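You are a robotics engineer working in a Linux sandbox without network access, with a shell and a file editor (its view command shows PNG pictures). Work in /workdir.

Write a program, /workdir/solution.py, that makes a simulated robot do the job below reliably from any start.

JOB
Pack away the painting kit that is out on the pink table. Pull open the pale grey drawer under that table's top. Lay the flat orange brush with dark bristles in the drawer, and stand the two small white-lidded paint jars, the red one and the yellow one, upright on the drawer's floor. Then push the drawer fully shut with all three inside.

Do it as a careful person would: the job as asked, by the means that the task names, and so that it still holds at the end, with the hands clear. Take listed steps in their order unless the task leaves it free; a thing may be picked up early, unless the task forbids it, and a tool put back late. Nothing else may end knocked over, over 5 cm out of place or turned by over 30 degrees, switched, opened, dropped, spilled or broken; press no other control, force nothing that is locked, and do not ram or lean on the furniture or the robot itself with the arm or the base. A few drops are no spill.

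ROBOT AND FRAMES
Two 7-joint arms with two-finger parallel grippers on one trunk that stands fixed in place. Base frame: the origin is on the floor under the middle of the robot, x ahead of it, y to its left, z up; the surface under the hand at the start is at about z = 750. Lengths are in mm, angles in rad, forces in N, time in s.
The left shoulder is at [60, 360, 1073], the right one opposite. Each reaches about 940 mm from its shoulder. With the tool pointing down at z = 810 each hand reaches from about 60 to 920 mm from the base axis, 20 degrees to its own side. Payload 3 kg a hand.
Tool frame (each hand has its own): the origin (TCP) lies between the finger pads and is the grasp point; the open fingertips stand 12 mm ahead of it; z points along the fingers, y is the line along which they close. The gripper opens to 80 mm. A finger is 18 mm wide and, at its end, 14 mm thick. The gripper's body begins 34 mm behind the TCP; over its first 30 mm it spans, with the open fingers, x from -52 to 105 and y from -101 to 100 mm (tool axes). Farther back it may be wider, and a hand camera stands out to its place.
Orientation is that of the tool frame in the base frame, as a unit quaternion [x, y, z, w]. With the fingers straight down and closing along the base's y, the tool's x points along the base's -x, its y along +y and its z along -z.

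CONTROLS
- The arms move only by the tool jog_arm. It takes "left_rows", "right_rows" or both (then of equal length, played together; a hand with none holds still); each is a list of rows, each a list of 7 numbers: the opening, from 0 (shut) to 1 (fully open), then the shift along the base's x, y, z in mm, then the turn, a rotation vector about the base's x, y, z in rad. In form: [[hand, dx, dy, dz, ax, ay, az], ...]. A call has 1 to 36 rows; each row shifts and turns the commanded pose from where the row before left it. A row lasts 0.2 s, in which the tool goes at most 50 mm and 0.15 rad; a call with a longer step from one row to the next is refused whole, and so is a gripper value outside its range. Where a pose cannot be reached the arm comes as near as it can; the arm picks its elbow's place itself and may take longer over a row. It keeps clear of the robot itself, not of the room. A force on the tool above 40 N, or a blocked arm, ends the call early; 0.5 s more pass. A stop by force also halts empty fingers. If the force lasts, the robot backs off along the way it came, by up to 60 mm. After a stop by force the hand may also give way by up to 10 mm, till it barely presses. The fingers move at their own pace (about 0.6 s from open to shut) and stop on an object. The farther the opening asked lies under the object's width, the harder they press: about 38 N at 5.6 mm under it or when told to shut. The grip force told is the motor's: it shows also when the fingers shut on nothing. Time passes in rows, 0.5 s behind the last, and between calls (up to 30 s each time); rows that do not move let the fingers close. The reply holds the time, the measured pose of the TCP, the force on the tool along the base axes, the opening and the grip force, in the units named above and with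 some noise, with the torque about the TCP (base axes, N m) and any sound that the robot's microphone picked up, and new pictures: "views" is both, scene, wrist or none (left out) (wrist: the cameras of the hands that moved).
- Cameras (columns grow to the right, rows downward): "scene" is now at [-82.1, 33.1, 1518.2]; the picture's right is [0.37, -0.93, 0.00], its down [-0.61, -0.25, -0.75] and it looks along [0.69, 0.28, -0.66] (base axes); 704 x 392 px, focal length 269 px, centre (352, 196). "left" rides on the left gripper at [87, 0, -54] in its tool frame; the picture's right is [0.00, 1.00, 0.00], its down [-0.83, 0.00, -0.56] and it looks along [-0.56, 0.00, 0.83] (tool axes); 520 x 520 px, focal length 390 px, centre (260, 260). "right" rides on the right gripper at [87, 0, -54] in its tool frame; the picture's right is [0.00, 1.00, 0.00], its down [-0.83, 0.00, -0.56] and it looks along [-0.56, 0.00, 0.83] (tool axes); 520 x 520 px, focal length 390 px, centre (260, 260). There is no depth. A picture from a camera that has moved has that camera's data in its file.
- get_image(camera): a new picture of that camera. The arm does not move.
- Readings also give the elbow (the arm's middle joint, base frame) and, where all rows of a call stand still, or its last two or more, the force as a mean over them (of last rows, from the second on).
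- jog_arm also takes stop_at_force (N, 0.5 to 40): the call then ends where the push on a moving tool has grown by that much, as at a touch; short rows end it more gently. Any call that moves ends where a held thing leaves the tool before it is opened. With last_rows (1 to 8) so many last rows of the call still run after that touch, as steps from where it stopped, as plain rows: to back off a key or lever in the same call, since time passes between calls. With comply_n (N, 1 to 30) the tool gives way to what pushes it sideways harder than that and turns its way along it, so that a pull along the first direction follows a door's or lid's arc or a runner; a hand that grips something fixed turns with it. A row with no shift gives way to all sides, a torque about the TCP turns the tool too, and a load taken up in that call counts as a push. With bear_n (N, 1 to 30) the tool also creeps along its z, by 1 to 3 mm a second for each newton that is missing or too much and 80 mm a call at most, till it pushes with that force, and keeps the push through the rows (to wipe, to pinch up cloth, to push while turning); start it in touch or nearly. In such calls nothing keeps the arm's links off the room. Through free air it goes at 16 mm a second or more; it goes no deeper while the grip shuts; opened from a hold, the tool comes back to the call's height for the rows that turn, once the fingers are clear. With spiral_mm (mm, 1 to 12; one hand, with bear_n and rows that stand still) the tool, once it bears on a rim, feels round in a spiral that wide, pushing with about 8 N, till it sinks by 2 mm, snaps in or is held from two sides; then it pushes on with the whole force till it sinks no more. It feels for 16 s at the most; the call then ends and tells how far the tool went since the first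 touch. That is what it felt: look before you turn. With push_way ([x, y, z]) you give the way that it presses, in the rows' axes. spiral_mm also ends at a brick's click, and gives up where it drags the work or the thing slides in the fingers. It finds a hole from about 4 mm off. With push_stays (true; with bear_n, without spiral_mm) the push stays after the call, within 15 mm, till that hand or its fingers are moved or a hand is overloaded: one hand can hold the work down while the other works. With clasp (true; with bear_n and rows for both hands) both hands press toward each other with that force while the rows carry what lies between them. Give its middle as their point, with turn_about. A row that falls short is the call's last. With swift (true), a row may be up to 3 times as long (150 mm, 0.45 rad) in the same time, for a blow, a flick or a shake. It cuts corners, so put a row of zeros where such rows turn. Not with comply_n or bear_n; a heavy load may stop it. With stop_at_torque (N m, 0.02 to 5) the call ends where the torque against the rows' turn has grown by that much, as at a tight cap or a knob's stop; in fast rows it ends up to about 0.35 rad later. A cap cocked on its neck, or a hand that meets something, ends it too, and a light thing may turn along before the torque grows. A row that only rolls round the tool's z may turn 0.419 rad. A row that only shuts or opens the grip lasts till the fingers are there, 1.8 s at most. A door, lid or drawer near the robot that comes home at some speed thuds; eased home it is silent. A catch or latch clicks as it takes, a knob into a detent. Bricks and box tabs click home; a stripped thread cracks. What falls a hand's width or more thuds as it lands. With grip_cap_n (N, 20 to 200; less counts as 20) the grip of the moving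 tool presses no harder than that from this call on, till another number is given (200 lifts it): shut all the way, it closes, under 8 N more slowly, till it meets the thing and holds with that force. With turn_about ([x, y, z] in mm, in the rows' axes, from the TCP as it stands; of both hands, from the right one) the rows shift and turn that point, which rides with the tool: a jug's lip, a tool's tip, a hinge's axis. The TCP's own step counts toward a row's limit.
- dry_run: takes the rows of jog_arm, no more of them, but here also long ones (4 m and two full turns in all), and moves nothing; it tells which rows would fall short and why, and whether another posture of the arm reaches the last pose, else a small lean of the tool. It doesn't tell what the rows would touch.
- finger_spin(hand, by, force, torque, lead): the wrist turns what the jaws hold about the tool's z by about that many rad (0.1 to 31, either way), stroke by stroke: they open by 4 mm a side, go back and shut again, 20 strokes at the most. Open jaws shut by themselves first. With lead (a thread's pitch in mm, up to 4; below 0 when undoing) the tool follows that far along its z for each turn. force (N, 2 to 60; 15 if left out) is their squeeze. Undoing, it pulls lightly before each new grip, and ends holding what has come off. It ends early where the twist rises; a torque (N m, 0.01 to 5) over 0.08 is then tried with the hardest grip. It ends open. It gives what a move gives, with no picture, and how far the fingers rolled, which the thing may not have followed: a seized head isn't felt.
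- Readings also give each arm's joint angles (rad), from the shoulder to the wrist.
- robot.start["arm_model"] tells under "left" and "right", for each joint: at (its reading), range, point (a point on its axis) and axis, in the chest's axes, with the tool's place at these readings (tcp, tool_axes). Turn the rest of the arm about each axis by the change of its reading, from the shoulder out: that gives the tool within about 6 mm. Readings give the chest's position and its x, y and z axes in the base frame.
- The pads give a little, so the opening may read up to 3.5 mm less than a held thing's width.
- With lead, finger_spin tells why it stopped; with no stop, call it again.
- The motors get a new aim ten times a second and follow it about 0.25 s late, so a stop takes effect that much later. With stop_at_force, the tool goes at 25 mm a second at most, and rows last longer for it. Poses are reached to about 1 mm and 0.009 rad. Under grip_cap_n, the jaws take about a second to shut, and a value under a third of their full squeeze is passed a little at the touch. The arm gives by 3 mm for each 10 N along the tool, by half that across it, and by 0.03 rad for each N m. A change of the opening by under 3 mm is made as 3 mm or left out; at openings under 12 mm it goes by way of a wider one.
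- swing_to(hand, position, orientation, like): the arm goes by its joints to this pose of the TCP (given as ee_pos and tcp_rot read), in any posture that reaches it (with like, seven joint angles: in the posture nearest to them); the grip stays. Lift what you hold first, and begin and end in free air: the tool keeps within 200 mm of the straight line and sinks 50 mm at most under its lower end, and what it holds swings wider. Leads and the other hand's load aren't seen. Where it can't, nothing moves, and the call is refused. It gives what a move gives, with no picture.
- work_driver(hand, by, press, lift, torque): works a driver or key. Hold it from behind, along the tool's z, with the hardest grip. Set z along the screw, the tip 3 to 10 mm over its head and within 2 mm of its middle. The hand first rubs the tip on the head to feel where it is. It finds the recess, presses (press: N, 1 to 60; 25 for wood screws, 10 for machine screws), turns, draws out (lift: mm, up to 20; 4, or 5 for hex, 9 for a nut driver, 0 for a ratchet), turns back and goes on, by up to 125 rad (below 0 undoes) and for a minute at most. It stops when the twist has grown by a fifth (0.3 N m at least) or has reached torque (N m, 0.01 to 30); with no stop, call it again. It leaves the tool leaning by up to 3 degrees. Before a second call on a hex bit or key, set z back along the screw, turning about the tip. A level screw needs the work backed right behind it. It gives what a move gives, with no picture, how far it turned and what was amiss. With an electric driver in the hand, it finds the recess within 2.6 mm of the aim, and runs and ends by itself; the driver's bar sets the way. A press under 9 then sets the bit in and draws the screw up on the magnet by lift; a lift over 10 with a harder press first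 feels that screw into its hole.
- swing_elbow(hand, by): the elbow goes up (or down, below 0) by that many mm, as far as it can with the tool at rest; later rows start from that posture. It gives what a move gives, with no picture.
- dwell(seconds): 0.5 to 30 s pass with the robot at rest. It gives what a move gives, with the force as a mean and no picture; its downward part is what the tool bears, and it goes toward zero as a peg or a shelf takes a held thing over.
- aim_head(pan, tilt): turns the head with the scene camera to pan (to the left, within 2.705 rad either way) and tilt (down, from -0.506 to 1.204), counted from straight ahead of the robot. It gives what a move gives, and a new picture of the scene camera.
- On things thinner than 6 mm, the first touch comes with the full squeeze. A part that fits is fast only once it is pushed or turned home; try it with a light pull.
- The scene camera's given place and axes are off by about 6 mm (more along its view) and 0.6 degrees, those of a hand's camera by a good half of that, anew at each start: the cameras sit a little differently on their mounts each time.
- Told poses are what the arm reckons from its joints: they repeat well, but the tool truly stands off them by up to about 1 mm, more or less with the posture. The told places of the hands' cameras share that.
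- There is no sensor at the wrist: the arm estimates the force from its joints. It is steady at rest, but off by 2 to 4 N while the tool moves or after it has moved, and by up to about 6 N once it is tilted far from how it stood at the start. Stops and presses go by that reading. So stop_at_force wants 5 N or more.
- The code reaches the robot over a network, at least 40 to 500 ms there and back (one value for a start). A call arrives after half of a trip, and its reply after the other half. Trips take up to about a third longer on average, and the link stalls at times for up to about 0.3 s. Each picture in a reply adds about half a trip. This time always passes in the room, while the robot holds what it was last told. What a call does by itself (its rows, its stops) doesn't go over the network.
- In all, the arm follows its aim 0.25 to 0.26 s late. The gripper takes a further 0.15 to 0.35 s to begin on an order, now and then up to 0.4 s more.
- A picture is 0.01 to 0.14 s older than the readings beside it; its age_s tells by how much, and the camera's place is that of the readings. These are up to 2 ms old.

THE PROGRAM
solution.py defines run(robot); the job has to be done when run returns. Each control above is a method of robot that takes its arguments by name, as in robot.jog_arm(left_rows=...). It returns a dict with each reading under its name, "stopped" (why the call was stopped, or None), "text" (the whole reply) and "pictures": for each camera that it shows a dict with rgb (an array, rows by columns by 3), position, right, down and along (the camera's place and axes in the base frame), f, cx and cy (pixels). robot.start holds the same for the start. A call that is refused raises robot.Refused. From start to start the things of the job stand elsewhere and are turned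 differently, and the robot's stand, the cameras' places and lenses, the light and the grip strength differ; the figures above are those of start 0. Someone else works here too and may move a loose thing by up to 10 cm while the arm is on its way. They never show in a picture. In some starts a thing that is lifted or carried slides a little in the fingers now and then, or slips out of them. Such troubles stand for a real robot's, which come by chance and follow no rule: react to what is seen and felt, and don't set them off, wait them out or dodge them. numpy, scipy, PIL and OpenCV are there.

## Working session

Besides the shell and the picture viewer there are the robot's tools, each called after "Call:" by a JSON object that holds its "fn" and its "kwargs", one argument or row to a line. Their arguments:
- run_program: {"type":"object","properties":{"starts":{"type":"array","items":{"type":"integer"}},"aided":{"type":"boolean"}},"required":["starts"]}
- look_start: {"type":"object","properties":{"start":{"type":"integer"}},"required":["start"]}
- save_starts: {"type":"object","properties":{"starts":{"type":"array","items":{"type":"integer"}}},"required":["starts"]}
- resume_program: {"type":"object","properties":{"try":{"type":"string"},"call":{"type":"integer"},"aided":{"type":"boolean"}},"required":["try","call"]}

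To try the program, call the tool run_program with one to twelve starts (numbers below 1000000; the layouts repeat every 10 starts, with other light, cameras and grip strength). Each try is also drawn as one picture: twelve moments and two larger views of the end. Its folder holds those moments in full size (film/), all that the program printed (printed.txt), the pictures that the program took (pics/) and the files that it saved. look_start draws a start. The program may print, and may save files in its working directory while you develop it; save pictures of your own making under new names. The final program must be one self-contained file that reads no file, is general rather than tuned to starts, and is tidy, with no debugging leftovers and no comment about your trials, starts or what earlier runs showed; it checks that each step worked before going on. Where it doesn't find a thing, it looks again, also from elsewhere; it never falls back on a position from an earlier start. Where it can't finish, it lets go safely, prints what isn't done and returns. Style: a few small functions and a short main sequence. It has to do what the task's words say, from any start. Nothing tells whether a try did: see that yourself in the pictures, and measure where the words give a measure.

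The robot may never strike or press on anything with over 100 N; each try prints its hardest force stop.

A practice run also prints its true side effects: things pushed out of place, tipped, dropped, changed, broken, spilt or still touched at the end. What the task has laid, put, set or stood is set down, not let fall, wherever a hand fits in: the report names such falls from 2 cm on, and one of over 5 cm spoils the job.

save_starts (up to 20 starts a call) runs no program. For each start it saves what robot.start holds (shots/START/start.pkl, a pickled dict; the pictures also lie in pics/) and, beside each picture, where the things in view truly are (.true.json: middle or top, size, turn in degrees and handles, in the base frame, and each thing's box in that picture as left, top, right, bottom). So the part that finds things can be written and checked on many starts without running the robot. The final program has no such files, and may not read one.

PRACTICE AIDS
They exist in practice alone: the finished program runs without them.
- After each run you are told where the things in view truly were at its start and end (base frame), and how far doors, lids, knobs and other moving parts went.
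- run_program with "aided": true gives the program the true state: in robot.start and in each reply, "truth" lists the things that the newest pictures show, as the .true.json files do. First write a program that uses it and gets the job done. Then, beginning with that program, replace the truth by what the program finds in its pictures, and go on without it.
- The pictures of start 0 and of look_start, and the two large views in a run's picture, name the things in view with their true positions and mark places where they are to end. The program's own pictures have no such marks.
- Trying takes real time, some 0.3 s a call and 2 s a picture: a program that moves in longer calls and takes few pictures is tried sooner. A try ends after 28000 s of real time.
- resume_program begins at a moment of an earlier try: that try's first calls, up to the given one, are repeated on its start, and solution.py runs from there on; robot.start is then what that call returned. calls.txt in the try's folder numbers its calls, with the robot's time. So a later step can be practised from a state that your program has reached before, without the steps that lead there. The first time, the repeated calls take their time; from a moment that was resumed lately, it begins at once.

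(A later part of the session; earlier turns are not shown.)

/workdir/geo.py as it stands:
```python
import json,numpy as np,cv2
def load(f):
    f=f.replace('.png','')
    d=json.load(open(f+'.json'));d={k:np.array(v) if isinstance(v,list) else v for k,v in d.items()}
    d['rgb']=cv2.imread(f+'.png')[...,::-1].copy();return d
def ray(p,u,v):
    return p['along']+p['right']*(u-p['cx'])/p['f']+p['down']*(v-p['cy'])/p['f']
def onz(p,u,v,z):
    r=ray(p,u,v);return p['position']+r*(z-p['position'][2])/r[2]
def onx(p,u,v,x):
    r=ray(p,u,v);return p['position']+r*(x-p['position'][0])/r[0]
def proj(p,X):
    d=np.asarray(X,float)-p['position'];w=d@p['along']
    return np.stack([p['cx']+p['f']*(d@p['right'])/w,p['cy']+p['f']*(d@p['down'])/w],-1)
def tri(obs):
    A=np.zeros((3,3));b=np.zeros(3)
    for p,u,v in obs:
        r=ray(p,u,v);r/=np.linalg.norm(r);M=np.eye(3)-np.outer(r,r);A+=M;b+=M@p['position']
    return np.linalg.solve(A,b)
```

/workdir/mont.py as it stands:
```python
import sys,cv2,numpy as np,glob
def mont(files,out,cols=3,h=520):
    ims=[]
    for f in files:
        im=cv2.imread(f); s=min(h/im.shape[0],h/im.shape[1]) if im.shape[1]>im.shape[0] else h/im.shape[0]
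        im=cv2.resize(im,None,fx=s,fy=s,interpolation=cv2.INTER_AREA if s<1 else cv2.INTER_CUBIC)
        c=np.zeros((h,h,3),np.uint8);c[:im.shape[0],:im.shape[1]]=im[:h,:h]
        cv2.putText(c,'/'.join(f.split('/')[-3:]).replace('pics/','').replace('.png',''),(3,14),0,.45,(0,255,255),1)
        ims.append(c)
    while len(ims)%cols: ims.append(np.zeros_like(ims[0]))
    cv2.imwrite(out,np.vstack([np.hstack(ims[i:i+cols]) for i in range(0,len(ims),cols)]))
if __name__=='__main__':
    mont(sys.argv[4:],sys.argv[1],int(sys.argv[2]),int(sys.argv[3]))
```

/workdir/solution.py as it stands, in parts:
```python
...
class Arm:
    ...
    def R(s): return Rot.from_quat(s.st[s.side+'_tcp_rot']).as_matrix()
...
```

View /workdir/v/m.png

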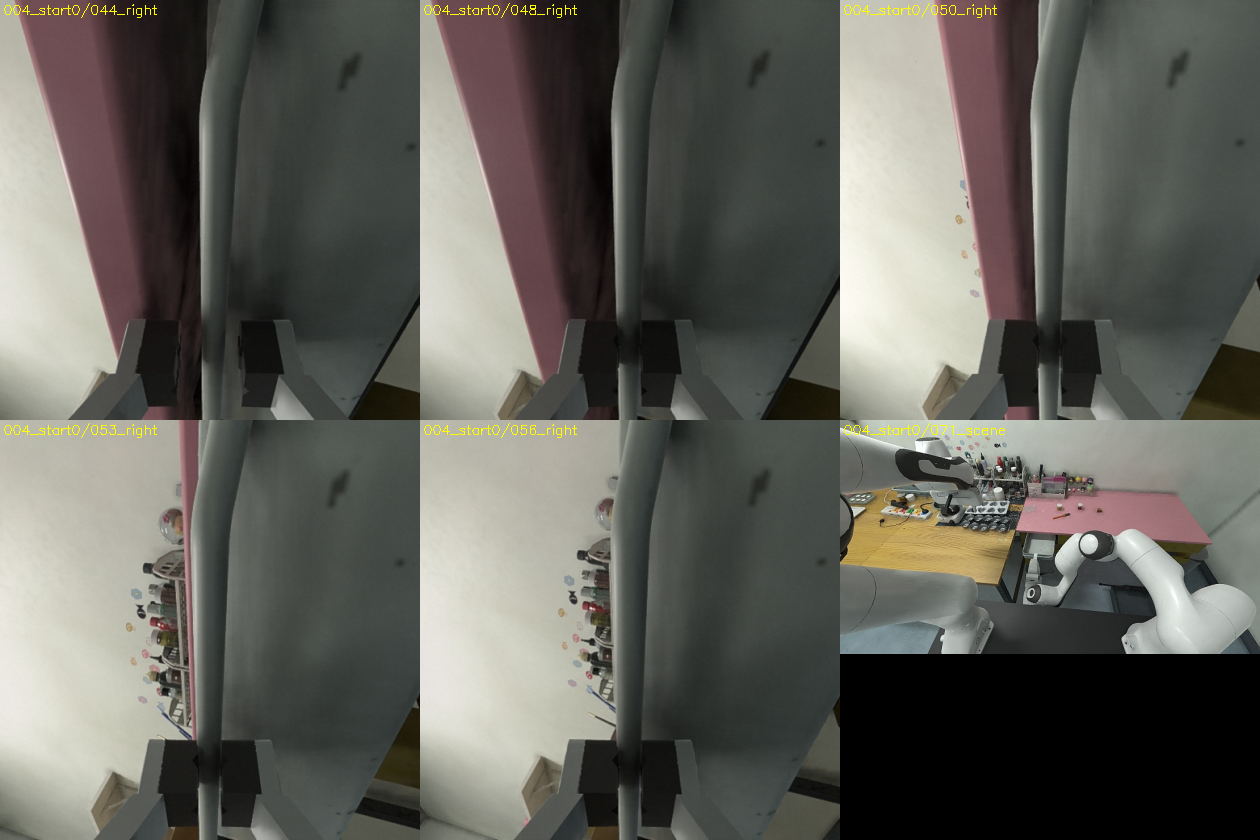

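```bash
cd /workdir; cat > lib1.py <<'E'
import numpy as np, pickle
from scipy.spatial.transform import Rotation as Rot
DOWN=np.diag([-1.,1,-1]);UP=np.array([0,0,1.])
def heading(a): return np.array([np.cos(a),np.sin(a),0.])
def lean(az,by): return np.cross(heading(az),UP)*by
def attitude(yaw,tilt): return Rot.from_rotvec(tilt)*Rot.from_euler('z',yaw)*Rot.from_matrix(DOWN)
def wrap(a,about=0.): return about+(a-about+np.pi)%(2*np.pi)-np.pi
class Arm:
    def __init__(s,robot,side):
        s.r=robot;s.side=side;s.st=robot.start;s.grip=min(1,s.st[side+'_width']/80);s.yaw=0.;s.sync()
        s.sh=np.array([60,360. if side=='left' else -360.,1073])
    def sync(s):
        s.p=np.array(s.st[s.side+'_ee_pos'],float);s.R=Rot.from_quat(s.st[s.side+'_tcp_rot'])
        z=s.R.apply([0,0,1]);ax=np.cross(-UP,z);n=np.linalg.norm(ax)
        s.tilt=ax/max(n,1e-9)*np.arctan2(n,-z[2])
        x=Rot.from_rotvec(-s.tilt).apply(s.R.apply([-1,0,0]));s.yaw=wrap(np.arctan2(x[1],x[0]),s.yaw)
    def az(s,p): return np.arctan2(p[1]-s.sh[1],p[0]-s.sh[0])
    def rows(s,rows,**kw):
        s.st=s.r.jog_arm(**{s.side+'_rows':[[float(v) for v in r] for r in rows]},**kw)
        st=s.st;h=s.side
        print(f"t={st['t']} {h} p={st[h+'_ee_pos']} F={st[h+'_wrist_force']} w={st[h+'_width']} g={st[h+'_grip_force']} q={np.round(st[h+'_joint angles'],2).tolist()} stop={st['stopped']}",[l for l in st['text'].split('\n') if 'sound' in l or 'short' in l])
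    def go(s,p=None,yaw=None,tilt=None,grip=None,step=35,**kw):
        if grip is not None:s.grip=grip/80
        p=s.p if p is None else np.array(p,float);yaw=s.yaw if yaw is None else yaw;tilt=s.tilt if tilt is None else np.array(tilt,float)
        n=int(max(1,np.ceil(np.linalg.norm(p-s.p)/step),np.ceil((abs(yaw-s.yaw)+np.linalg.norm(tilt-s.tilt))/.14)))
        ys=np.linspace(s.yaw,yaw,n+1);Rs=[attitude(y,t) for y,t in zip(ys,np.linspace(s.tilt,tilt,n+1))]
        rows=[[s.grip,*((p-s.p)/n),*(b*a.inv()).as_rotvec()] for a,b in zip(Rs,Rs[1:])]
        for i in range(0,n,36):
            s.rows(rows[i:i+36],**kw);s.yaw=ys[min(n,i+36)];s.sync()
            if s.st['stopped']:break
        return s.st['stopped']
    def look(s):
        r=s.r.get_image(camera=s.side);s.truth=r.get('truth');return r['pictures'][s.side]
E
cat lib1.py > solution.py; cat >> solution.py <<'E'
def run(robot):
    L=Arm(robot,'left');A=Arm(robot,'right');Z=np.zeros(3)
    L.go([400,500,1050])
    a=0;ex=heading(a);bar=np.array([618,140,712.])
    A.go([500,0,900],np.pi/2)
    A.go([520,100,850],tilt=lean(a,.8))
    A.go([540,140,740],tilt=lean(a,1.6))
    t=lean(a,np.pi/2+.27);z=attitude(np.pi/2,t).apply([0,0,1])
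    A.go(bar-z*30,np.pi/2,t,grip=20)
    A.go(bar+z*5,step=4,stop_at_force=7)
    A.go(A.p-z*.7);A.go(grip=0)
    A.go(A.p-ex*90,step=10,comply_n=5)
    A.go(grip=24);A.go(A.p-z*22)
    A.go(A.p+[0,0,60],tilt=lean(a,1.2))
    A.go([520,140,820],tilt=Z);A.look()
    A.go([570,140,800],0,grip=0);A.look()
    A.go([570,140,714],step=10,stop_at_force=8);A.look()
    A.go([440,140,714],step=10)
    A.go([400,140,714],step=5,stop_at_force=15)
    A.go(A.p+[10,0,0]);A.go(A.p+[0,0,100],grip=80)
    A.go([480,140,900]);A.look()
    A.go([500,140,880],np.pi/2);A.look()
    A.go([520,140,880],np.pi,lean(0,.5));A.look()
    A.go([520,0,880],np.pi/2,Z)
    L.go([520,260,900],-np.pi/2,lean(-np.pi/2,.6));L.look()
    A.go([520,0,880],0);L.look()
    L.go([400,500,1050],0,Z)
    A.go([700,-60,870],0.3);A.look()
    p=np.array([880,-120,772.]);az=A.az(p)
    A.go([650,-150,900],az+np.pi)
    A.go(p+[0,0,100],az+np.pi,lean(az,.5));A.look()
    A.go(p+[0,0,45]);A.look()
    A.go(p,step=8,stop_at_force=8);A.look()
    A.go(grip=0);A.go(p+[0,0,15]);A.look()
    A.go([700,-120,787]);A.look()
    A.go([700,-120,760],step=4,stop_at_force=6);A.look()
    A.go(grip=80);A.go(A.p+[0,0,60]);A.look()
    r=robot.aim_head(pan=0.1,tilt=.85);print(r['truth'])
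E
```

```text
(no output)
```

Call:
{"fn": "run_program", "kwargs": {
  "starts": [0],
  "aided": true
}}

```text
start 0: the program ran to its end; ended at 86 s after 54 calls; force stops 0; side effects: none; picture: runs/005_start0/film.png
truly, at the start (base frame, mm): pink table drawer middle [777.0, 137.0, 675.0], slid to 0.0 (shut 0.0, open 210.0); orange flat brush middle [780.0, 10.0, 753.0], turned -63.0 degrees; red paint jar middle [880.0, -120.0, 768.0], turned -90.0 degrees; yellow paint jar middle [860.0, 30.0, 768.0], turned -90.0 degrees; candle tin middle [609.0, 388.0, 763.0], turned -90.0 degrees; steel tweezers middle [668.0, 342.0, 754.0], turned 1.0 degrees; tweezers leaf middle [655.0, 350.0, 755.0], turned to -0.0 degrees (shut 6.0, open 0.0); curled wax shaving middle [703.0, 317.0, 751.0], turned -67.0 degrees; curled wax shaving middle [709.0, 326.0, 751.0], turned -42.0 degrees; curled wax shaving middle [716.0, 317.0, 751.0], turned 55.0 degrees; candle tin middle [687.0, 389.0, 763.0], turned -90.0 degrees; curled wax shaving middle [727.0, 329.0, 751.0], turned -2.0 degrees; candle tin middle [622.0, 450.0, 763.0], turned -90.0 degrees; boxed eraser middle [860.0, -260.0, 762.0], turned -90.0 degrees; curled wax shaving middle [728.0, 365.0, 751.0], turned 53.0 degrees; red paint jar lid middle [880.0, -120.0, 784.0], turned -90.0 degrees
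truly, at the end (base frame, mm): pink table drawer middle [567.0, 137.0, 675.0], slid to 210.0 (shut 0.0, open 210.0); orange flat brush middle [780.0, 10.0, 753.0], turned -63.0 degrees; floor of the pink table drawer top [540.0, 137.0, 663.0], turned -90.0 degrees; red paint jar middle [702.0, -119.0, 768.0], turned -92.0 degrees; yellow paint jar middle [860.0, 30.0, 768.0], turned -90.0 degrees; red paint jar lid middle [702.0, -119.0, 784.0], turned -92.0 degrees; yellow paint jar lid middle [860.0, 30.0, 784.0], turned -90.0 degrees; boxed eraser middle [860.0, -260.0, 762.0], turned -90.0 degrees; toy crab middle [1048.0, -74.0, 797.0], turned -98.0 degrees; candle tin middle [605.0, 511.0, 763.0], turned -90.0 degrees; toy mouse middle [1058.0, -146.0, 803.0], turned -104.0 degrees; toy frog middle [1052.0, -197.0, 814.0], turned -104.0 degrees; candle tin middle [609.0, 572.0, 763.0], turned -90.0 degrees; candle tin middle [622.0, 450.0, 763.0], turned -90.0 degrees; candle tin middle [609.0, 388.0, 763.0], turned -90.0 degrees; clear display stand middle [1084.0, -124.0, 783.0], turned -90.0 degrees
truly, parts that move: pink table drawer slides from 0 (shut) to 210 (open) mm: 0 at the start, 0 to 210 on the way, 210 at the end; tweezers leaf turns from 6 (shut) to 0 (open) degrees: -0 at the start, -0 to -0 on the way, -0 at the end; hot plate dial turns from 0 (shut) to 243 (open) degrees: 0 at the start, 0 to 0 on the way, 0 at the end; clear craft case lid turns from 0 (shut) to 170 (open) degrees: -0 at the start, -0 to -0 on the way, -0 at the end
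 q=[0.12, 0.79, 0.14, 1.84, -1.13, 0.06, -2.11] stop=None []
t=84.9 right p=[700.3, -120.9, 846.8] F=[0.2, -1.5, 2.1] w=79.6 g=0.1 q=[-0.0, 0.66, 0.29, 1.92, -1.02, 0.16, -2.26] stop=None []
[{'name': 'pink table drawer', 'centre': [567.0, 137.0, 675.0], 'handles': [[413.0, 142.0, 712.0]], 'moves': 'slides', 'axis': [-1.0, 0.0, 0.0], 'now': 210.0, 'shut_open': [0.0, 210.0]}, {'name': 'orange flat brush', 'centre': [780.0, 10.0, 753.0], 'size': [132.0, 23.0, 7.0], 'yaw': -63.0, 'tilt': 0, 'foot_top_z': [750.0, 757.0]}, {'name': 'floor of the pink table drawer', 'top': [540.0, 137.0, 663.0], 'size': [170.0, 200.0], 'yaw': -90.0}, {'name': 'red paint jar', 'centre': [702.0, -119.0, 768.0], 'size': [32.0, 32.0, 37.0], 'yaw': -92.0, 'tilt': 0, 'foot_top_z': [750.0, 787.0]}, {'name': 'yellow paint jar', 'centre': [860.0, 30.0, 768.0], 'size': [36.0, 36.0, 37.0], 'yaw': -90.0, 'tilt': 0, 'foot_top_z': [750.0, 787.0]}, {'name': 'red paint jar lid', 'centre': [702.0, -119.0, 784.0], 'size': [36.0, 35.0, 11.0], 'yaw': -92.0, 'tilt': 0, 'foot_top_z': [779.0, 790.0]}, {'name': 'yellow paint jar lid', 'centre': [860.0, 30.0, 784.0], 'size': [40.0, 38.0, 11.0], 'yaw': -90.0, 'tilt': 0, 'foot_top_z': [779.0, 790.0]}, {'name': 'boxed eraser', 'centre': [860.0, -260.0, 762.0], 'size': [36.0, 22.0, 24.0], 'yaw': -90.0, 'tilt': 0, 'foot_top_z': [750.0, 774.0]}, {'name': 'toy crab', 'centre': [1048.0, -74.0, 797.0], 'size': [28.0, 26.0, 34.0], 'yaw': -98.0, 'tilt': 0, 'foot_top_z': [780.0, 814.0]}, {'name': 'candle tin', 'centre': [605.0, 511.0, 763.0], 'size': [58.0, 56.0, 26.0], 'yaw': -90.0, 'tilt': 0, 'foot_top_z': [750.0, 776.0]}, {'name': 'toy mouse', 'centre': [1058.0, -146.0, 803.0], 'size': [36.0, 33.0, 46.0], 'yaw': -104.0, 'tilt': 0, 'foot_top_z': [780.0, 826.0]}, {'name': 'toy frog',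 'centre': [1052.0, -197.0, 814.0], 'size': [52.0, 48.0, 68.0], 'yaw': -104.0, 'tilt': 0, 'foot_top_z': [780.0, 848.0]}, {'name': 'candle tin', 'centre': [609.0, 572.0, 763.0], 'size': [58.0, 56.0, 26.0], 'yaw': -90.0, 'tilt': 0, 'foot_top_z': [750.0, 776.0]}, {'name': 'candle tin', 'centre': [622.0, 450.0, 763.0], 'size': [58.0, 56.0, 26.0], 'yaw': -90.0, 'tilt': 0, 'foot_top_z': [750.0, 776.0]}, {'name': 'candle tin', 'centre': [609.0, 388.0, 763.0], 'size': [58.0, 56.0, 26.0], 'yaw': -90.0, 'tilt': 0, 'foot_top_z': [750.0, 776.0]}, {'name': 'clear display stand', 'centre': [1084.0, -124.0, 783.0], 'size': [196.0, 104.0, 66.0], 'yaw': -90.0, 'tilt': 0, 'foot_top_z': [750.0, 816.0]}]
```

```bash
cd /workdir; head -n -1 runs/005_start0/printed.txt | cut -c1-150 | sed 's/stop=None \[\]//'; python3 mont.py v/m.png 4 400 $(ls runs/005_start0/pics/*.png | tail -n +4)
```

```text
t=2.4 left p=[400.3, 500.4, 1049.6] F=[1.2, 0.2, -0.1] w=80.1 g=0.0 q=[-0.13, -0.55, -0.25, 2.66, -0.15, 1.03, -0.27] 
t=5.4 right p=[499.6, 0.8, 900.3] F=[-0.5, -1.4, 2.3] w=80.1 g=0.1 q=[0.34, 0.32, 0.35, 2.14, -0.17, 0.7, -0.77] 
t=7.4 right p=[519.9, 100.0, 849.4] F=[-1.4, 0.1, 4.7] w=80.1 g=0.1 q=[1.03, 0.56, -0.21, 1.98, -1.48, 0.48, 0.64] 
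t=9.2 right p=[540.1, 140.5, 740.7] F=[-0.5, -1.1, 3.2] w=80.1 g=0.0 q=[1.33, 1.15, -0.32, 1.62, -1.84, 1.21, 1.3] 
t=10.7 right p=[589.4, 139.2, 703.7] F=[0.0, -1.4, 1.3] w=19.6 g=0.0 q=[1.27, 1.46, -0.37, 1.28, -1.85, 1.37, 1.3] 
t=13.2 right p=[614.4, 139.9, 710.9] F=[-2.0, -2.5, 3.0] w=19.6 g=0.0 q=[1.23, 1.48, -0.39, 1.22, -1.87, 1.33, 1.28] stop=stopped in row 9 (right hand
t=14.0 right p=[614.4, 139.9, 710.9] F=[-1.6, -2.3, 2.8] w=19.6 g=0.1 q=[1.23, 1.48, -0.39, 1.22, -1.87, 1.33, 1.28] 
t=15.9 right p=[614.1, 140.0, 709.7] F=[0.5, -0.2, -0.4] w=6.5 g=37.3 q=[1.23, 1.48, -0.39, 1.22, -1.87, 1.33, 1.28] 
t=18.3 right p=[527.1, 139.8, 709.7] F=[7.9, 0.3, -0.6] w=6.5 g=37.7 q=[1.38, 1.37, -0.33, 1.46, -1.8, 1.44, 1.35] 
t=20.5 right p=[527.1, 140.0, 708.6] F=[0.4, -1.9, 1.9] w=23.5 g=0.1 q=[1.38, 1.38, -0.33, 1.46, -1.8, 1.44, 1.35] 
t=21.3 right p=[502.8, 140.1, 704.0] F=[-0.1, -0.8, 3.2] w=23.5 g=0.0 q=[1.41, 1.36, -0.31, 1.49, -1.78, 1.48, 1.35] 
t=23.0 right p=[502.7, 140.7, 764.5] F=[-1.2, -0.7, 5.2] w=23.5 g=0.1 q=[1.23, 0.87, -0.23, 1.82, -1.79, 0.87, 1.13] 
t=25.5 right p=[519.4, 139.7, 819.1] F=[1.0, -0.3, 1.7] w=23.5 g=0.1 q=[0.42, 0.8, 0.47, 1.66, -0.47, 0.8, -0.48] 
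t=28.6 right p=[570.0, 140.1, 800.9] F=[-1.2, -1.6, 2.8] w=0.0 g=29.3 q=[0.65, 0.87, 0.16, 1.48, -0.16, 0.8, 0.87] 
t=32.8 right p=[570.3, 139.7, 712.7] F=[0.3, -1.4, 1.9] w=0.0 g=29.1 q=[0.67, 1.05, 0.13, 1.39, -0.18, 0.7, 0.87] 
t=36.3 right p=[442.2, 138.9, 713.8] F=[5.3, -3.0, -1.1] w=0.0 g=30.2 q=[0.79, 0.84, 0.12, 1.83, -0.19, 0.48, 1.04] 
t=37.7 right p=[436.8, 138.7, 714.0] F=[-0.5, -2.1, 1.0] w=0.0 g=29.4 q=[0.8, 0.83, 0.12, 1.84, -0.19, 0.46, 1.06] stop=stopped in row 4 (right hand):
t=38.5 right p=[446.0, 140.3, 714.0] F=[-1.7, -1.1, 2.2] w=0.0 g=29.7 q=[0.79, 0.85, 0.12, 1.81, -0.18, 0.49, 1.04] 
t=39.7 right p=[446.4, 139.1, 813.9] F=[0.6, -2.3, 0.7] w=80.1 g=0.1 q=[0.76, 0.62, 0.15, 1.9, -0.16, 0.63, 1.01] 
t=40.9 right p=[479.6, 140.4, 901.1] F=[-2.1, -1.6, 0.7] w=80.1 g=0.0 q=[0.72, 0.52, 0.17, 1.81, -0.12, 0.82, 0.95] 
t=44.0 right p=[500.4, 141.0, 879.0] F=[-0.3, -0.9, 2.1] w=80.1 g=0.1 q=[0.47, 0.63, 0.43, 1.74, -0.34, 0.84, -0.52] 
t=47.7 right p=[520.3, 139.5, 880.3] F=[-0.9, -0.8, 3.4] w=80.1 g=0.0 q=[0.52, 0.58, 0.37, 1.86, -1.08, 0.64, -1.47] 
t=51.5 right p=[520.4, -0.5, 880.4] F=[-0.8, -1.3, 2.7] w=80.1 g=0.0 q=[0.24, 0.41, 0.43, 2.09, -0.26, 0.7, -0.74] 
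t=55.2 left p=[520.5, 259.7, 901.2] F=[-0.3, 2.6, 0.7] w=80.1 g=0.1 q=[0.52, 0.11, -0.45, 2.46, 0.98, 0.81, -2.28] 
t=58.4 right p=[520.0, -0.6, 880.1] F=[-0.1, -1.3, 3.0] w=80.1 g=0.1 q=[0.49, 0.38, 0.17, 2.09, -0.09, 0.68, 0.72] 
t=62.3 left p=[400.6, 500.0, 1050.3] F=[1.7, -0.1, -0.3] w=80.1 g=0.1 q=[-0.11, -0.56, -0.27, 2.65, -0.16, 1.04, -0.26] 
t=64.4 right p=[700.4, -60.1, 870.5] F=[-1.0, -0.4, 3.2] w=80.1 g=0.0 q=[0.31, 0.73, 0.16, 1.53, -0.13, 0.91, 0.21] 
t=69.7 right p=[648.9, -149.2, 899.8] F=[-1.9, -2.9, 1.9] w=80.1 g=0.1 q=[-0.36, 0.6, 0.77, 1.89, -0.53, 0.88, -2.75] 
t=71.7 right p=[880.2, -118.9, 873.6] F=[-0.3, -1.2, 4.0] w=80.1 g=0.0 q=[-0.05, 1.14, 0.55, 1.07, -0.76, 0.6, -2.79] 
t=73.0 right p=[880.0, -121.2, 814.9] F=[-0.2, -2.7, 2.3] w=80.1 g=0.1 q=[-0.02, 1.25, 0.51, 1.01, -0.78, 0.53, -2.79] 
t=75.4 right p=[880.2, -120.2, 773.2] F=[-2.0, -1.4, 2.3] w=80.1 g=0.1 q=[0.01, 1.35, 0.49, 0.92, -0.78, 0.51, -2.8] 
t=77.0 right p=[879.9, -119.7, 773.2] F=[-2.1, -1.3, 2.1] w=34.7 g=37.9 q=[0.01, 1.35, 0.49, 0.92, -0.78, 0.51, -2.8] 
t=77.7 right p=[880.0, -120.2, 786.5] F=[-1.0, -0.4, 1.5] w=34.9 g=0.2 q=[-0.0, 1.32, 0.5, 0.95, -0.78, 0.51, -2.8] 
t=80.4 right p=[700.9, -119.2, 787.4] F=[-1.7, -0.6, 2.6] w=34.2 g=38.0 q=[0.12, 0.79, 0.14, 1.84, -1.12, 0.06, -2.12] 
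t=81.7 right p=[701.3, -119.1, 786.3] F=[-1.7, -0.5, 4.3] w=34.2 g=38.1 q=[0.12, 0.79, 0.14, 1.83, -1.13, 0.06, -2.12] stop=stopped in row 3 (right ha
t=83.9 right p=[700.4, -119.6, 786.3] F=[-1.1, -0.2, 3.8] w=79.6 g=0.1 q=[0.12, 0.79, 0.14, 1.84, -1.13, 0.06, -2.11] 
t=84.9 right p=[700.3, -120.9, 846.8] F=[0.2, -1.5, 2.1] w=79.6 g=0.1 q=[-0.0, 0.66, 0.29, 1.92, -1.02, 0.16, -2.26] 
```

View /workdir/v/m.png

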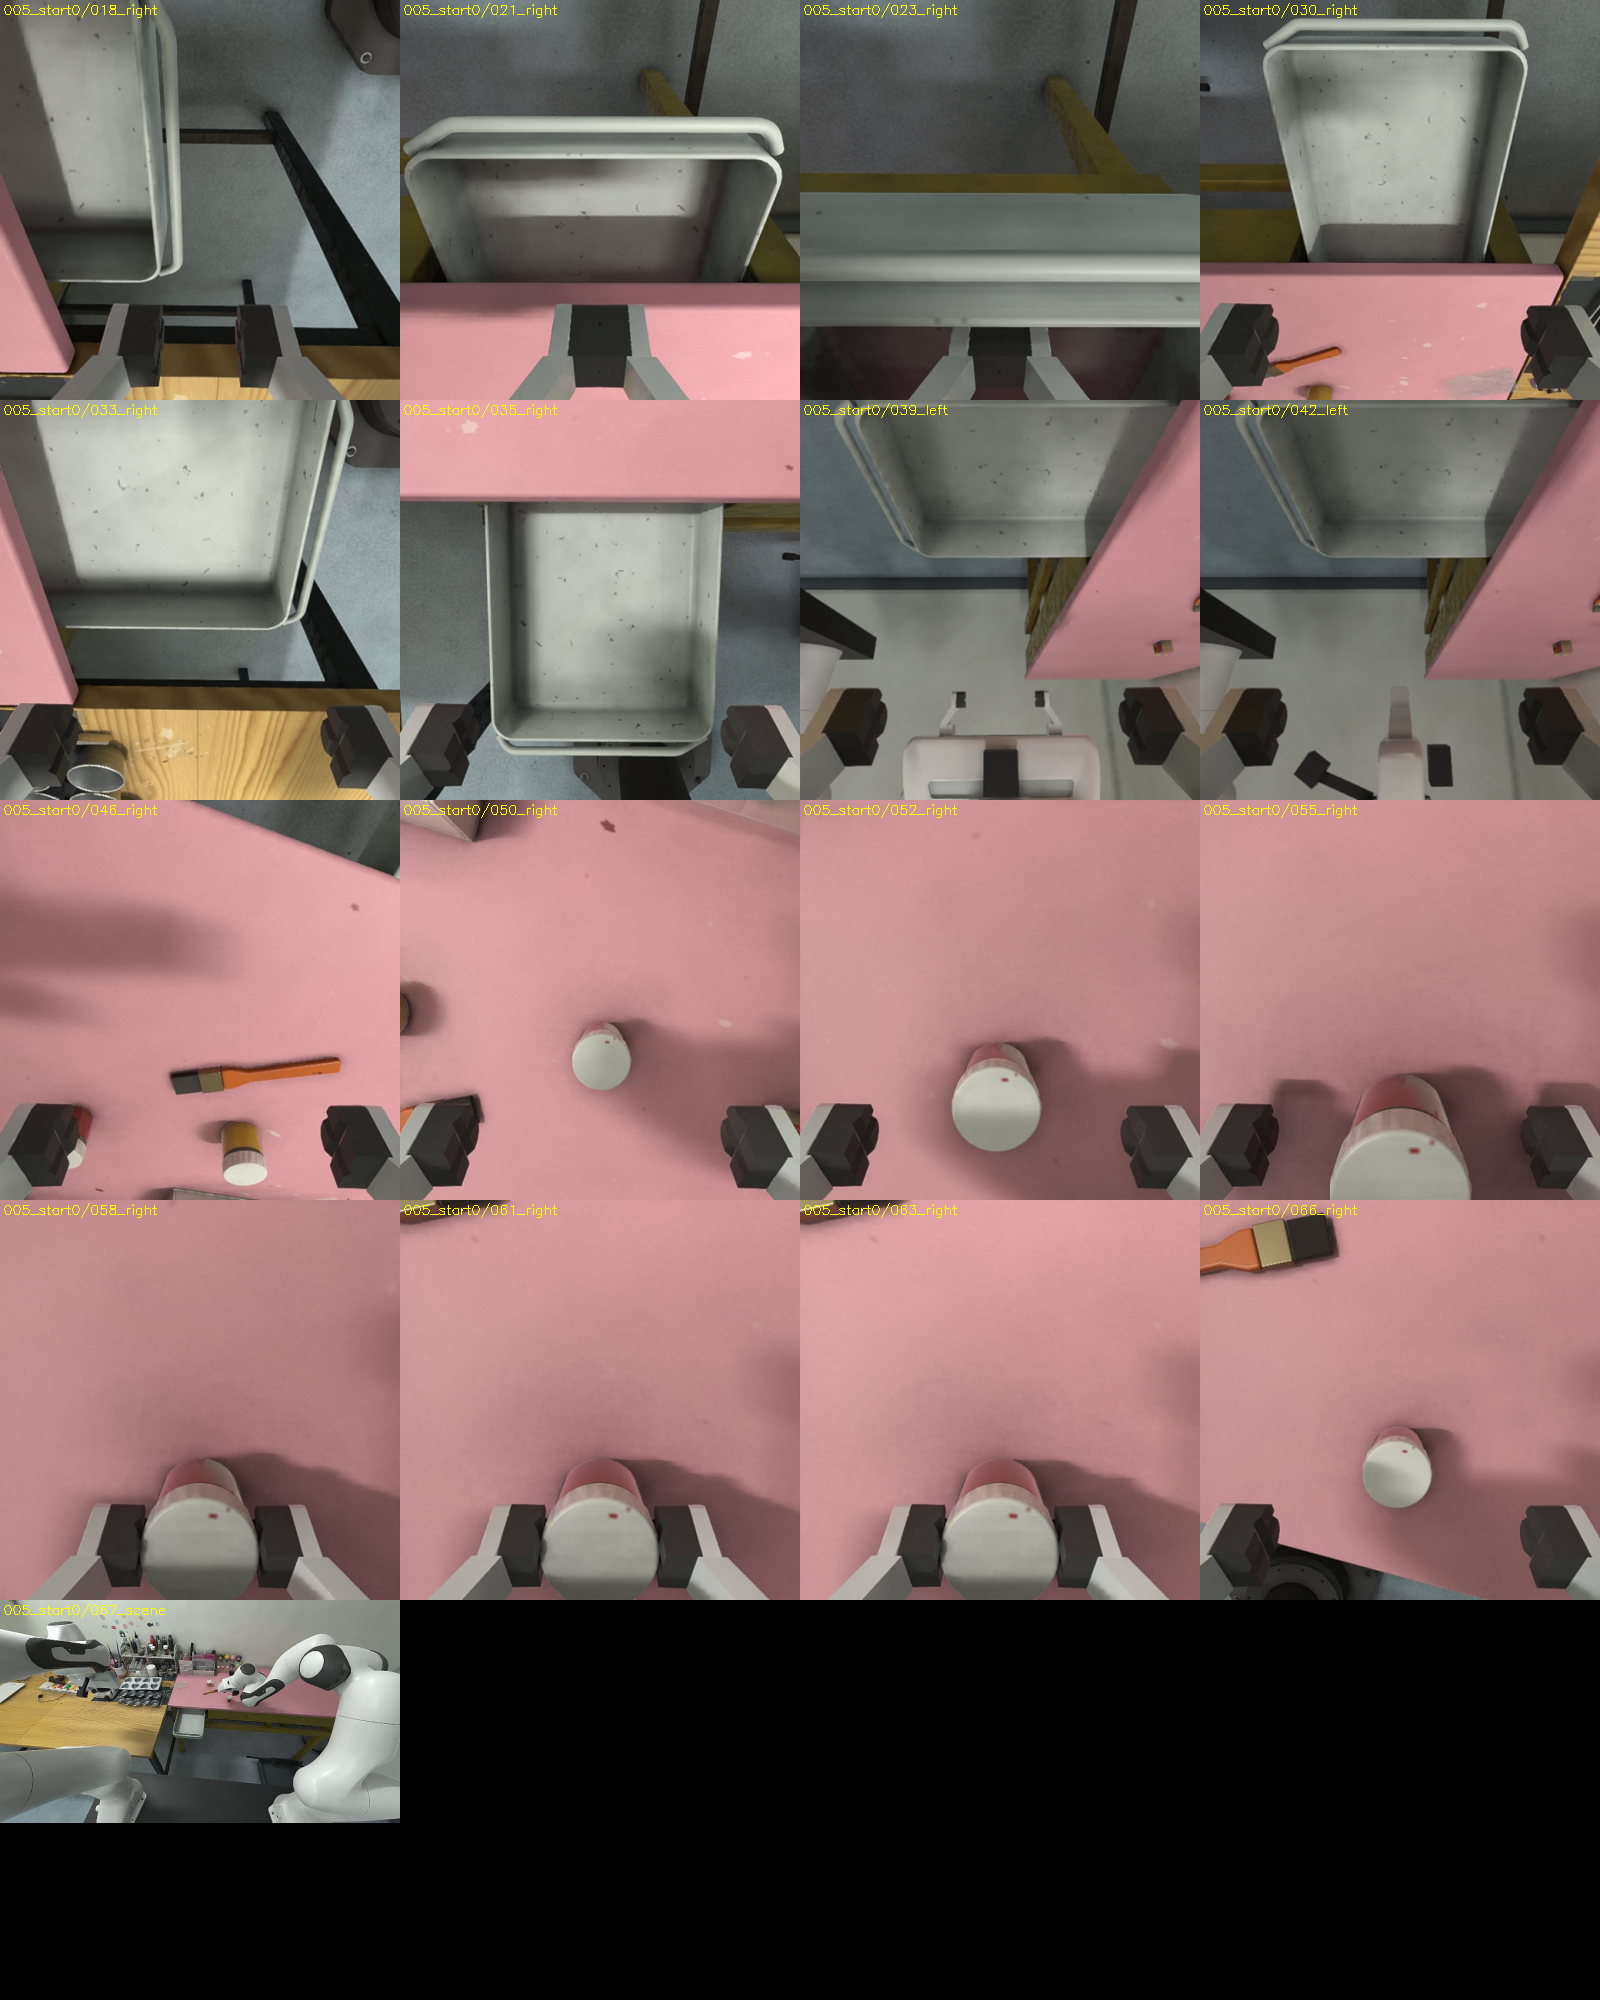

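```bash
cd /workdir; cat >> geo.py <<'E'
def rect(p,o,ex,ey,w,h,s):
    g=np.mgrid[0:int(h*s),0:int(w*s)];X=np.array(o,float)+(g[1][...,None]/s)*np.array(ex)+(g[0][...,None]/s)*np.array(ey)
    uv=(proj(p,X)-.5).astype(np.float32);return cv2.remap(p['rgb'],uv[...,0],uv[...,1],cv2.INTER_CUBIC)
def grid(im,a0,b0,s,step=20,sa=1,sb=1):
    im=im.copy()
    for k in range(0,int(im.shape[1]/s),step):
        cv2.line(im,(int(k*s),0),(int(k*s),im.shape[0]),(0,255,0),1) if 0 else None
        cv2.putText(im,str(a0+sa*k),(int(k*s)+1,10),0,.33,(255,255,0))
        for j in range(0,int(im.shape[0]/s),step): cv2.circle(im,(int(k*s),int(j*s)),1,(0,255,0),-1)
    for j in range(0,int(im.shape[0]/s),step): cv2.putText(im,str(b0+sb*j),(0,int(j*s)+4),0,.33,(255,255,0))
    return im
E
python3 -c "
from geo import *
d='runs/005_start0/pics/'
a=grid(rect(load(d+'035_right'),[400,20,718],[1,0,0],[0,1,0],240,240,3),400,20,3)
b=grid(rect(load(d+'030_right'),[400,20,718],[1,0,0],[0,1,0],240,240,3),400,20,3)
c=grid(rect(load(d+'039_left'),[400,0,980],[1,0,0],[0,0,-1],240,130,3),400,100,3,sb=-1)
e=grid(rect(load(d+'042_left'),[400,0,980],[1,0,0],[0,0,-1],240,130,3),400,100,3,sb=-1)
p=load(d+'046_right');t=np.radians(-63);ex=np.array([np.cos(t),np.sin(t),0]);ey=np.array([-ex[1],ex[0],0])
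f=grid(rect(p,np.array([780,10,755])-ex*80-ey*20,ex,ey,160,40,9),-80,-20,9,10)
cv2.imwrite('v/m.png',np.vstack([np.hstack([a,b]),np.hstack([c,e]),f])[...,::-1])
"
```

```text
(no output)
```

View /workdir/v/m.png

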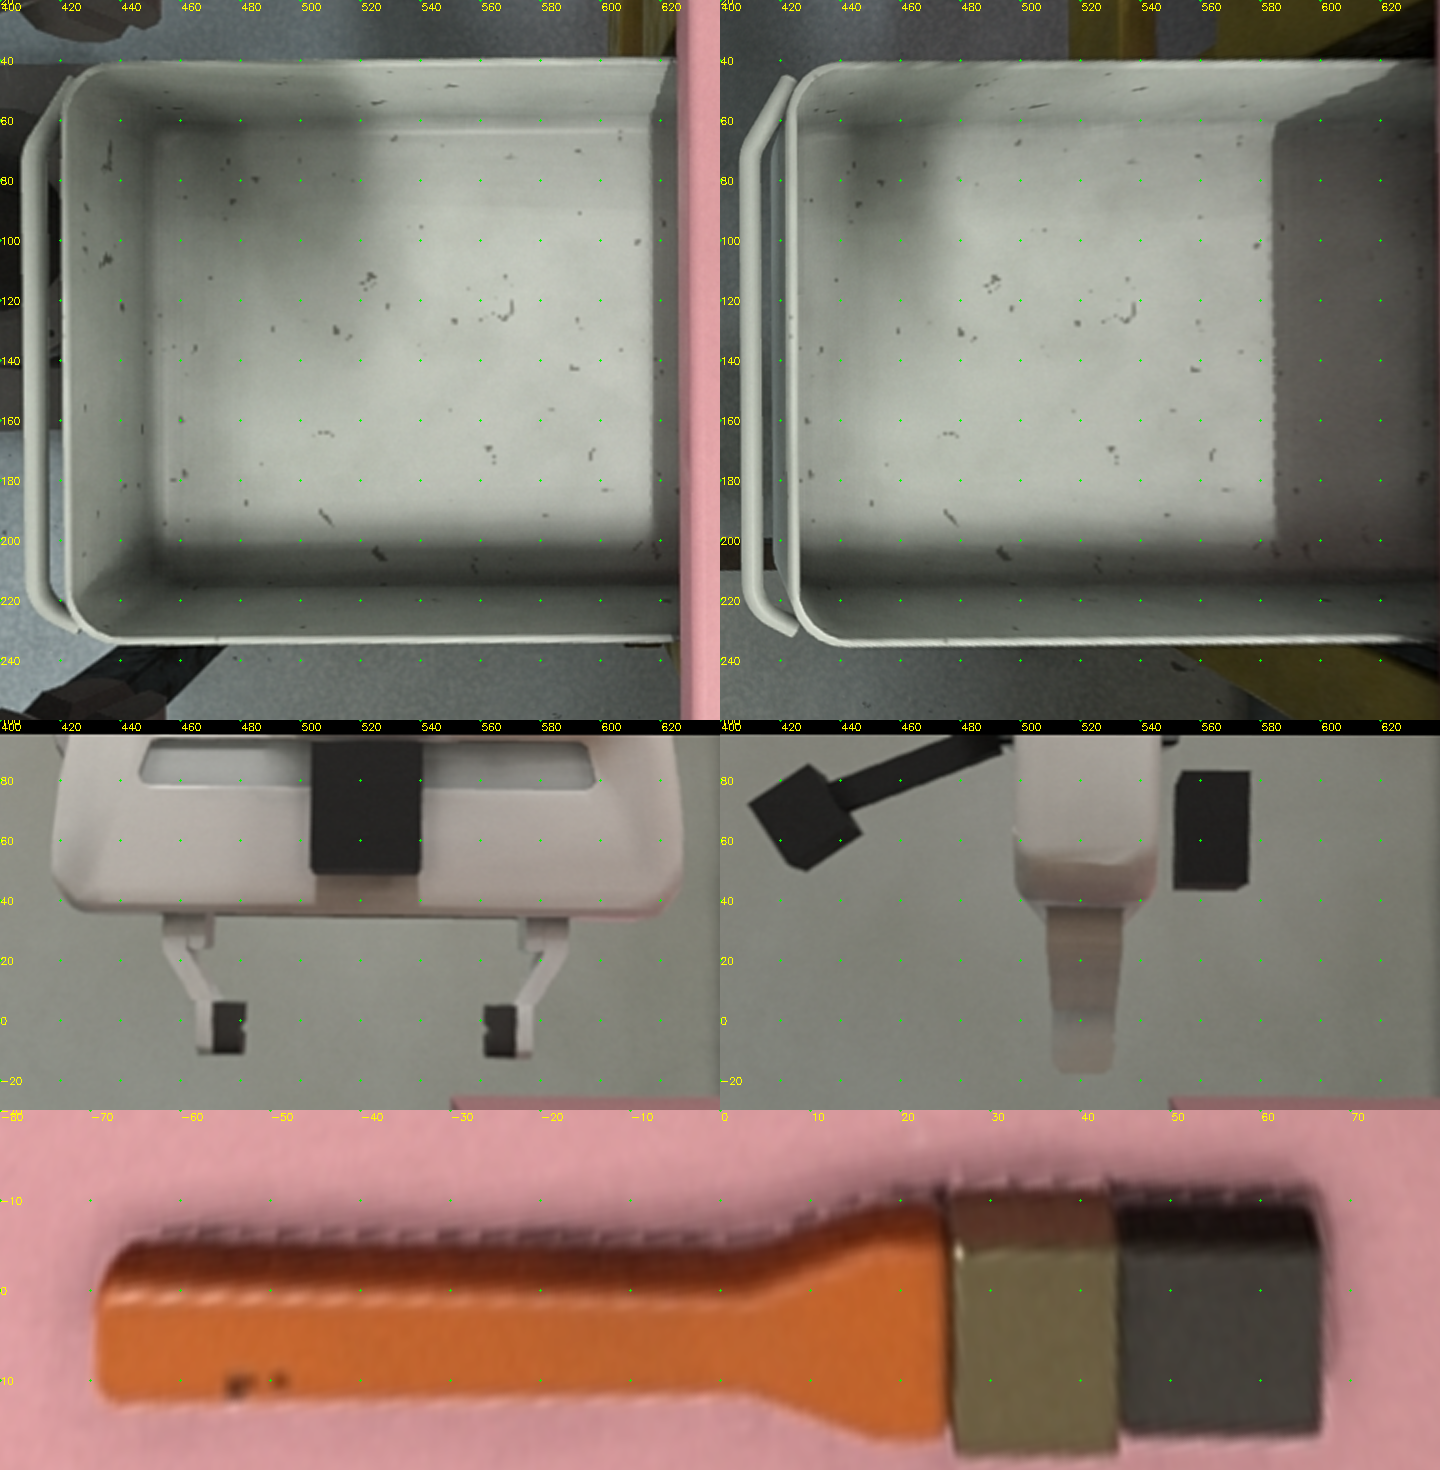

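```bash
cd /workdir; cat lib1.py > solution.py; cat >> solution.py <<'E'
LOG=[];Z=np.zeros(3);TOP=750.
def snap(A,tag):
    p=A.look();LOG.append(dict(tag=tag,side=A.side,pic=p,truth=A.truth,p=A.p,R=A.R.as_matrix(),w=A.st[A.side+'_width']));return A.truth
def get(tr,name):
    for t in tr or []:
        if t['name']==name:return t
def touch(A,p,force=9,step=4):
    for _ in range(3):
        p0=A.p.copy()
        if not A.go(p,step=step,stop_at_force=force):return False
        if np.linalg.norm(A.p-p0)<2:return True
    return True
def park(A):
    s=1 if A.side=='left' else -1
    A.go([A.p[0],A.p[1],max(A.p[2],900)],tilt=Z);A.go([400,500*s,1030],0.3*s)
def run(robot):
    try: job(robot)
    finally: pickle.dump(LOG,open('log.pkl','wb'))
def job(robot):
    L=Arm(robot,'left');A=Arm(robot,'right');T=robot.start['truth']
    d=get(T,'pink table drawer');ex=-np.array(d['axis']);ex/=np.linalg.norm(ex);a=np.arctan2(ex[1],ex[0]);ey=np.cross(UP,ex)
    o=np.array(d['centre'])-ex*157;o[2]=TOP
    W=lambda x,y,z:o+ex*x+ey*y+UP*z
    park(L);park(A)
    r=robot.aim_head(pan=np.arctan2(o[1],o[0])-.2,tilt=.8);LOG.append(dict(tag='scene',pic=r['pictures']['scene'],truth=r['truth']));T=r['truth']+T
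    A.go(W(-90,0,130),a,grip=0);snap(A,'front')
    A.go(W(40,0,70));snap(A,'cal')
    A.go(W(-100,0,90),a+np.pi/2)
    A.go(W(-80,0,0),tilt=lean(a,1.5))
    bar=W(-2,0,-38)
    t=lean(a,np.pi/2+.25);z=attitude(a+np.pi/2,t).apply([0,0,1])
    A.go(bar-z*30,a+np.pi/2,t,grip=20)
    touch(A,bar+z*5,8)
    print('depth',(A.p-bar)@z)
    A.go(grip=0)
    A.go(A.p-ex*80,step=10,comply_n=5)
    A.go(grip=24);A.go(A.p-z*22)
    A.go(A.p+[0,0,60],tilt=lean(a,1.2))
    A.go(W(-90,0,60),tilt=Z)
    A.go(W(-45,0,30),a,grip=0);snap(A,'ajar')
    A.go(W(-45,0,-30),step=8,stop_at_force=12)
    A.go(W(-175,0,-30),step=12)
    A.go(W(-200,0,-30),step=4,stop_at_force=12)
    print('hook',(A.p-o)@ex)
    A.go(A.p+ex*10);A.go(A.p+UP*70,grip=80)
    A.go(W(-140,0,130));snap(A,'open')
    for y in (-100,-350):
        A.go(W(10,y,220));T=snap(A,'survey')+T
    def held(A,lo,hi): return lo<A.st[A.side+'_width']<hi
    def arm_for(p): return min((L,A),key=lambda h:np.linalg.norm((p-h.sh)[:2]))
    def refind(H,name):
        r=robot.get_image(camera='scene');LOG.append(dict(tag='scene',pic=r['pictures']['scene'],truth=r['truth']))
        return get(snap(H,'refind')+r['truth'],name)
    # brush
    b=get(T,'orange flat brush');H=arm_for(np.array(b['centre']));park(L if H is A else A)
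    for att in range(4):
        for k in range(3):
            c=np.array(b['centre']);th=np.radians(b['yaw']);g=c-heading(th)*4;g[2]=b['foot_top_z'][0]
            yaw=H.az(g)+(th-H.az(g)+np.pi/2)%np.pi-np.pi/2
            H.go(g+UP*75,yaw,Z,grip=45);b2=get(snap(H,'brush'),'orange flat brush') or refind(H,'orange flat brush')
            moved=np.linalg.norm(np.array(b2['centre'])-c)>3;b=b2
            if not moved:break
            print('MOVED brush',c,b['centre'])
        H.go(g+UP*25);touch(H,g+UP*8);print('table touch',H.p[2]-g[2]);H.go(H.p+UP*1.5);snap(H,'brush_down');H.go(grip=0)
        s=H.go(H.p+UP*48,step=15);snap(H,'brush_held')
        y2=a+np.pi/4+np.round((H.az(W(-98,0,0))-a-np.pi/4)/(np.pi/2))*np.pi/2
        s=s or H.go(W(-98,0,62),y2,step=20);snap(H,'brush_over')
        s=s or H.go(W(-98,0,-62),step=15)
        if s or not held(H,8,20):
            print('SLIP brush',s);H.go(np.r_[H.p[:2],880],grip=80);b=refind(H,'orange flat brush');print(b);continue
        touch(H,W(-98,0,-80));print('floor touch',H.p[2]-TOP);snap(H,'brush_set');H.go(grip=30);H.go(H.p+UP*130);snap(H,'brush_laid');break
    n=heading(y2+np.pi/2);n*=np.sign(n@ex);sg=np.sign(n@ey)
    for name,spot in (('red paint jar',W(-75,45*sg,0)),('yellow paint jar',W(-145,-40*sg,0))):
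        j=get(T,name)
        for att in range(6):
            H=arm_for(np.array(j['centre']));park(L if H is A else A)
            for k in range(3):
                c=np.array(j['centre']);c[2]=j['foot_top_z'][0];az=H.az(c);dist=np.linalg.norm((c-H.sh)[:2]);far=dist>775
                th=np.clip(.3+(dist-830)/170,.3,1.) if far else 0
                yaw=az+(np.pi if H is A else -np.pi) if far else az
                g=c+UP*34
                if abs(H.yaw-yaw)>1.5:H.go(np.r_[(H.sh+heading(az)*min(dist,700))[:2],900],yaw,Z)
                H.go(g+UP*65,yaw,lean(az,th),grip=80);j2=get(snap(H,'jar'),name) or refind(H,name)
                moved=np.linalg.norm(np.array(j2['centre'])-j['centre'])>3;j=j2
                if not moved:break
                print('MOVED',name,c,j['centre'])
            if j['tilt']>20:print('LYING',j);return
            H.go(g,step=10,stop_at_force=12);snap(H,'jar_down');H.go(grip=0)
            s=H.go(H.p+UP*48,step=15);snap(H,'jar_held')
            to=c-heading(az)*(dist-740) if far else spot-UP*87
            s=s or H.go(np.r_[to[:2],TOP+82],None if far else a,step=20);snap(H,'jar_over')
            s=s or H.go(to+UP*44,step=15)
            if s or not held(H,28,45):
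                print('SLIP',name,s);H.go(np.r_[H.p[:2],880],grip=80);j=refind(H,name);print(j);continue
            touch(H,to+UP*26);print('jar touch',H.p[2]-to[2]);snap(H,'jar_set');H.go(grip=54);H.go(np.r_[H.p[:2],TOP+100]);j=get(snap(H,'jar_stood'),name) or j
            if not far:break
    park(L);A.go(W(-140,0,130),a,Z,grip=80);snap(A,'packed')
    A.go(W(-245,0,30),a,lean(a,.6),grip=0);A.go(W(-245,0,-40),step=15)
    A.go(W(-30,0,-40),step=10);touch(A,W(0,0,-40),12,3);print('home',(A.p-o)@ex)
    A.go(A.p-ex*30);A.go(W(-90,0,130),a,Z);snap(A,'shut')
E
```

```text
(no output)
```

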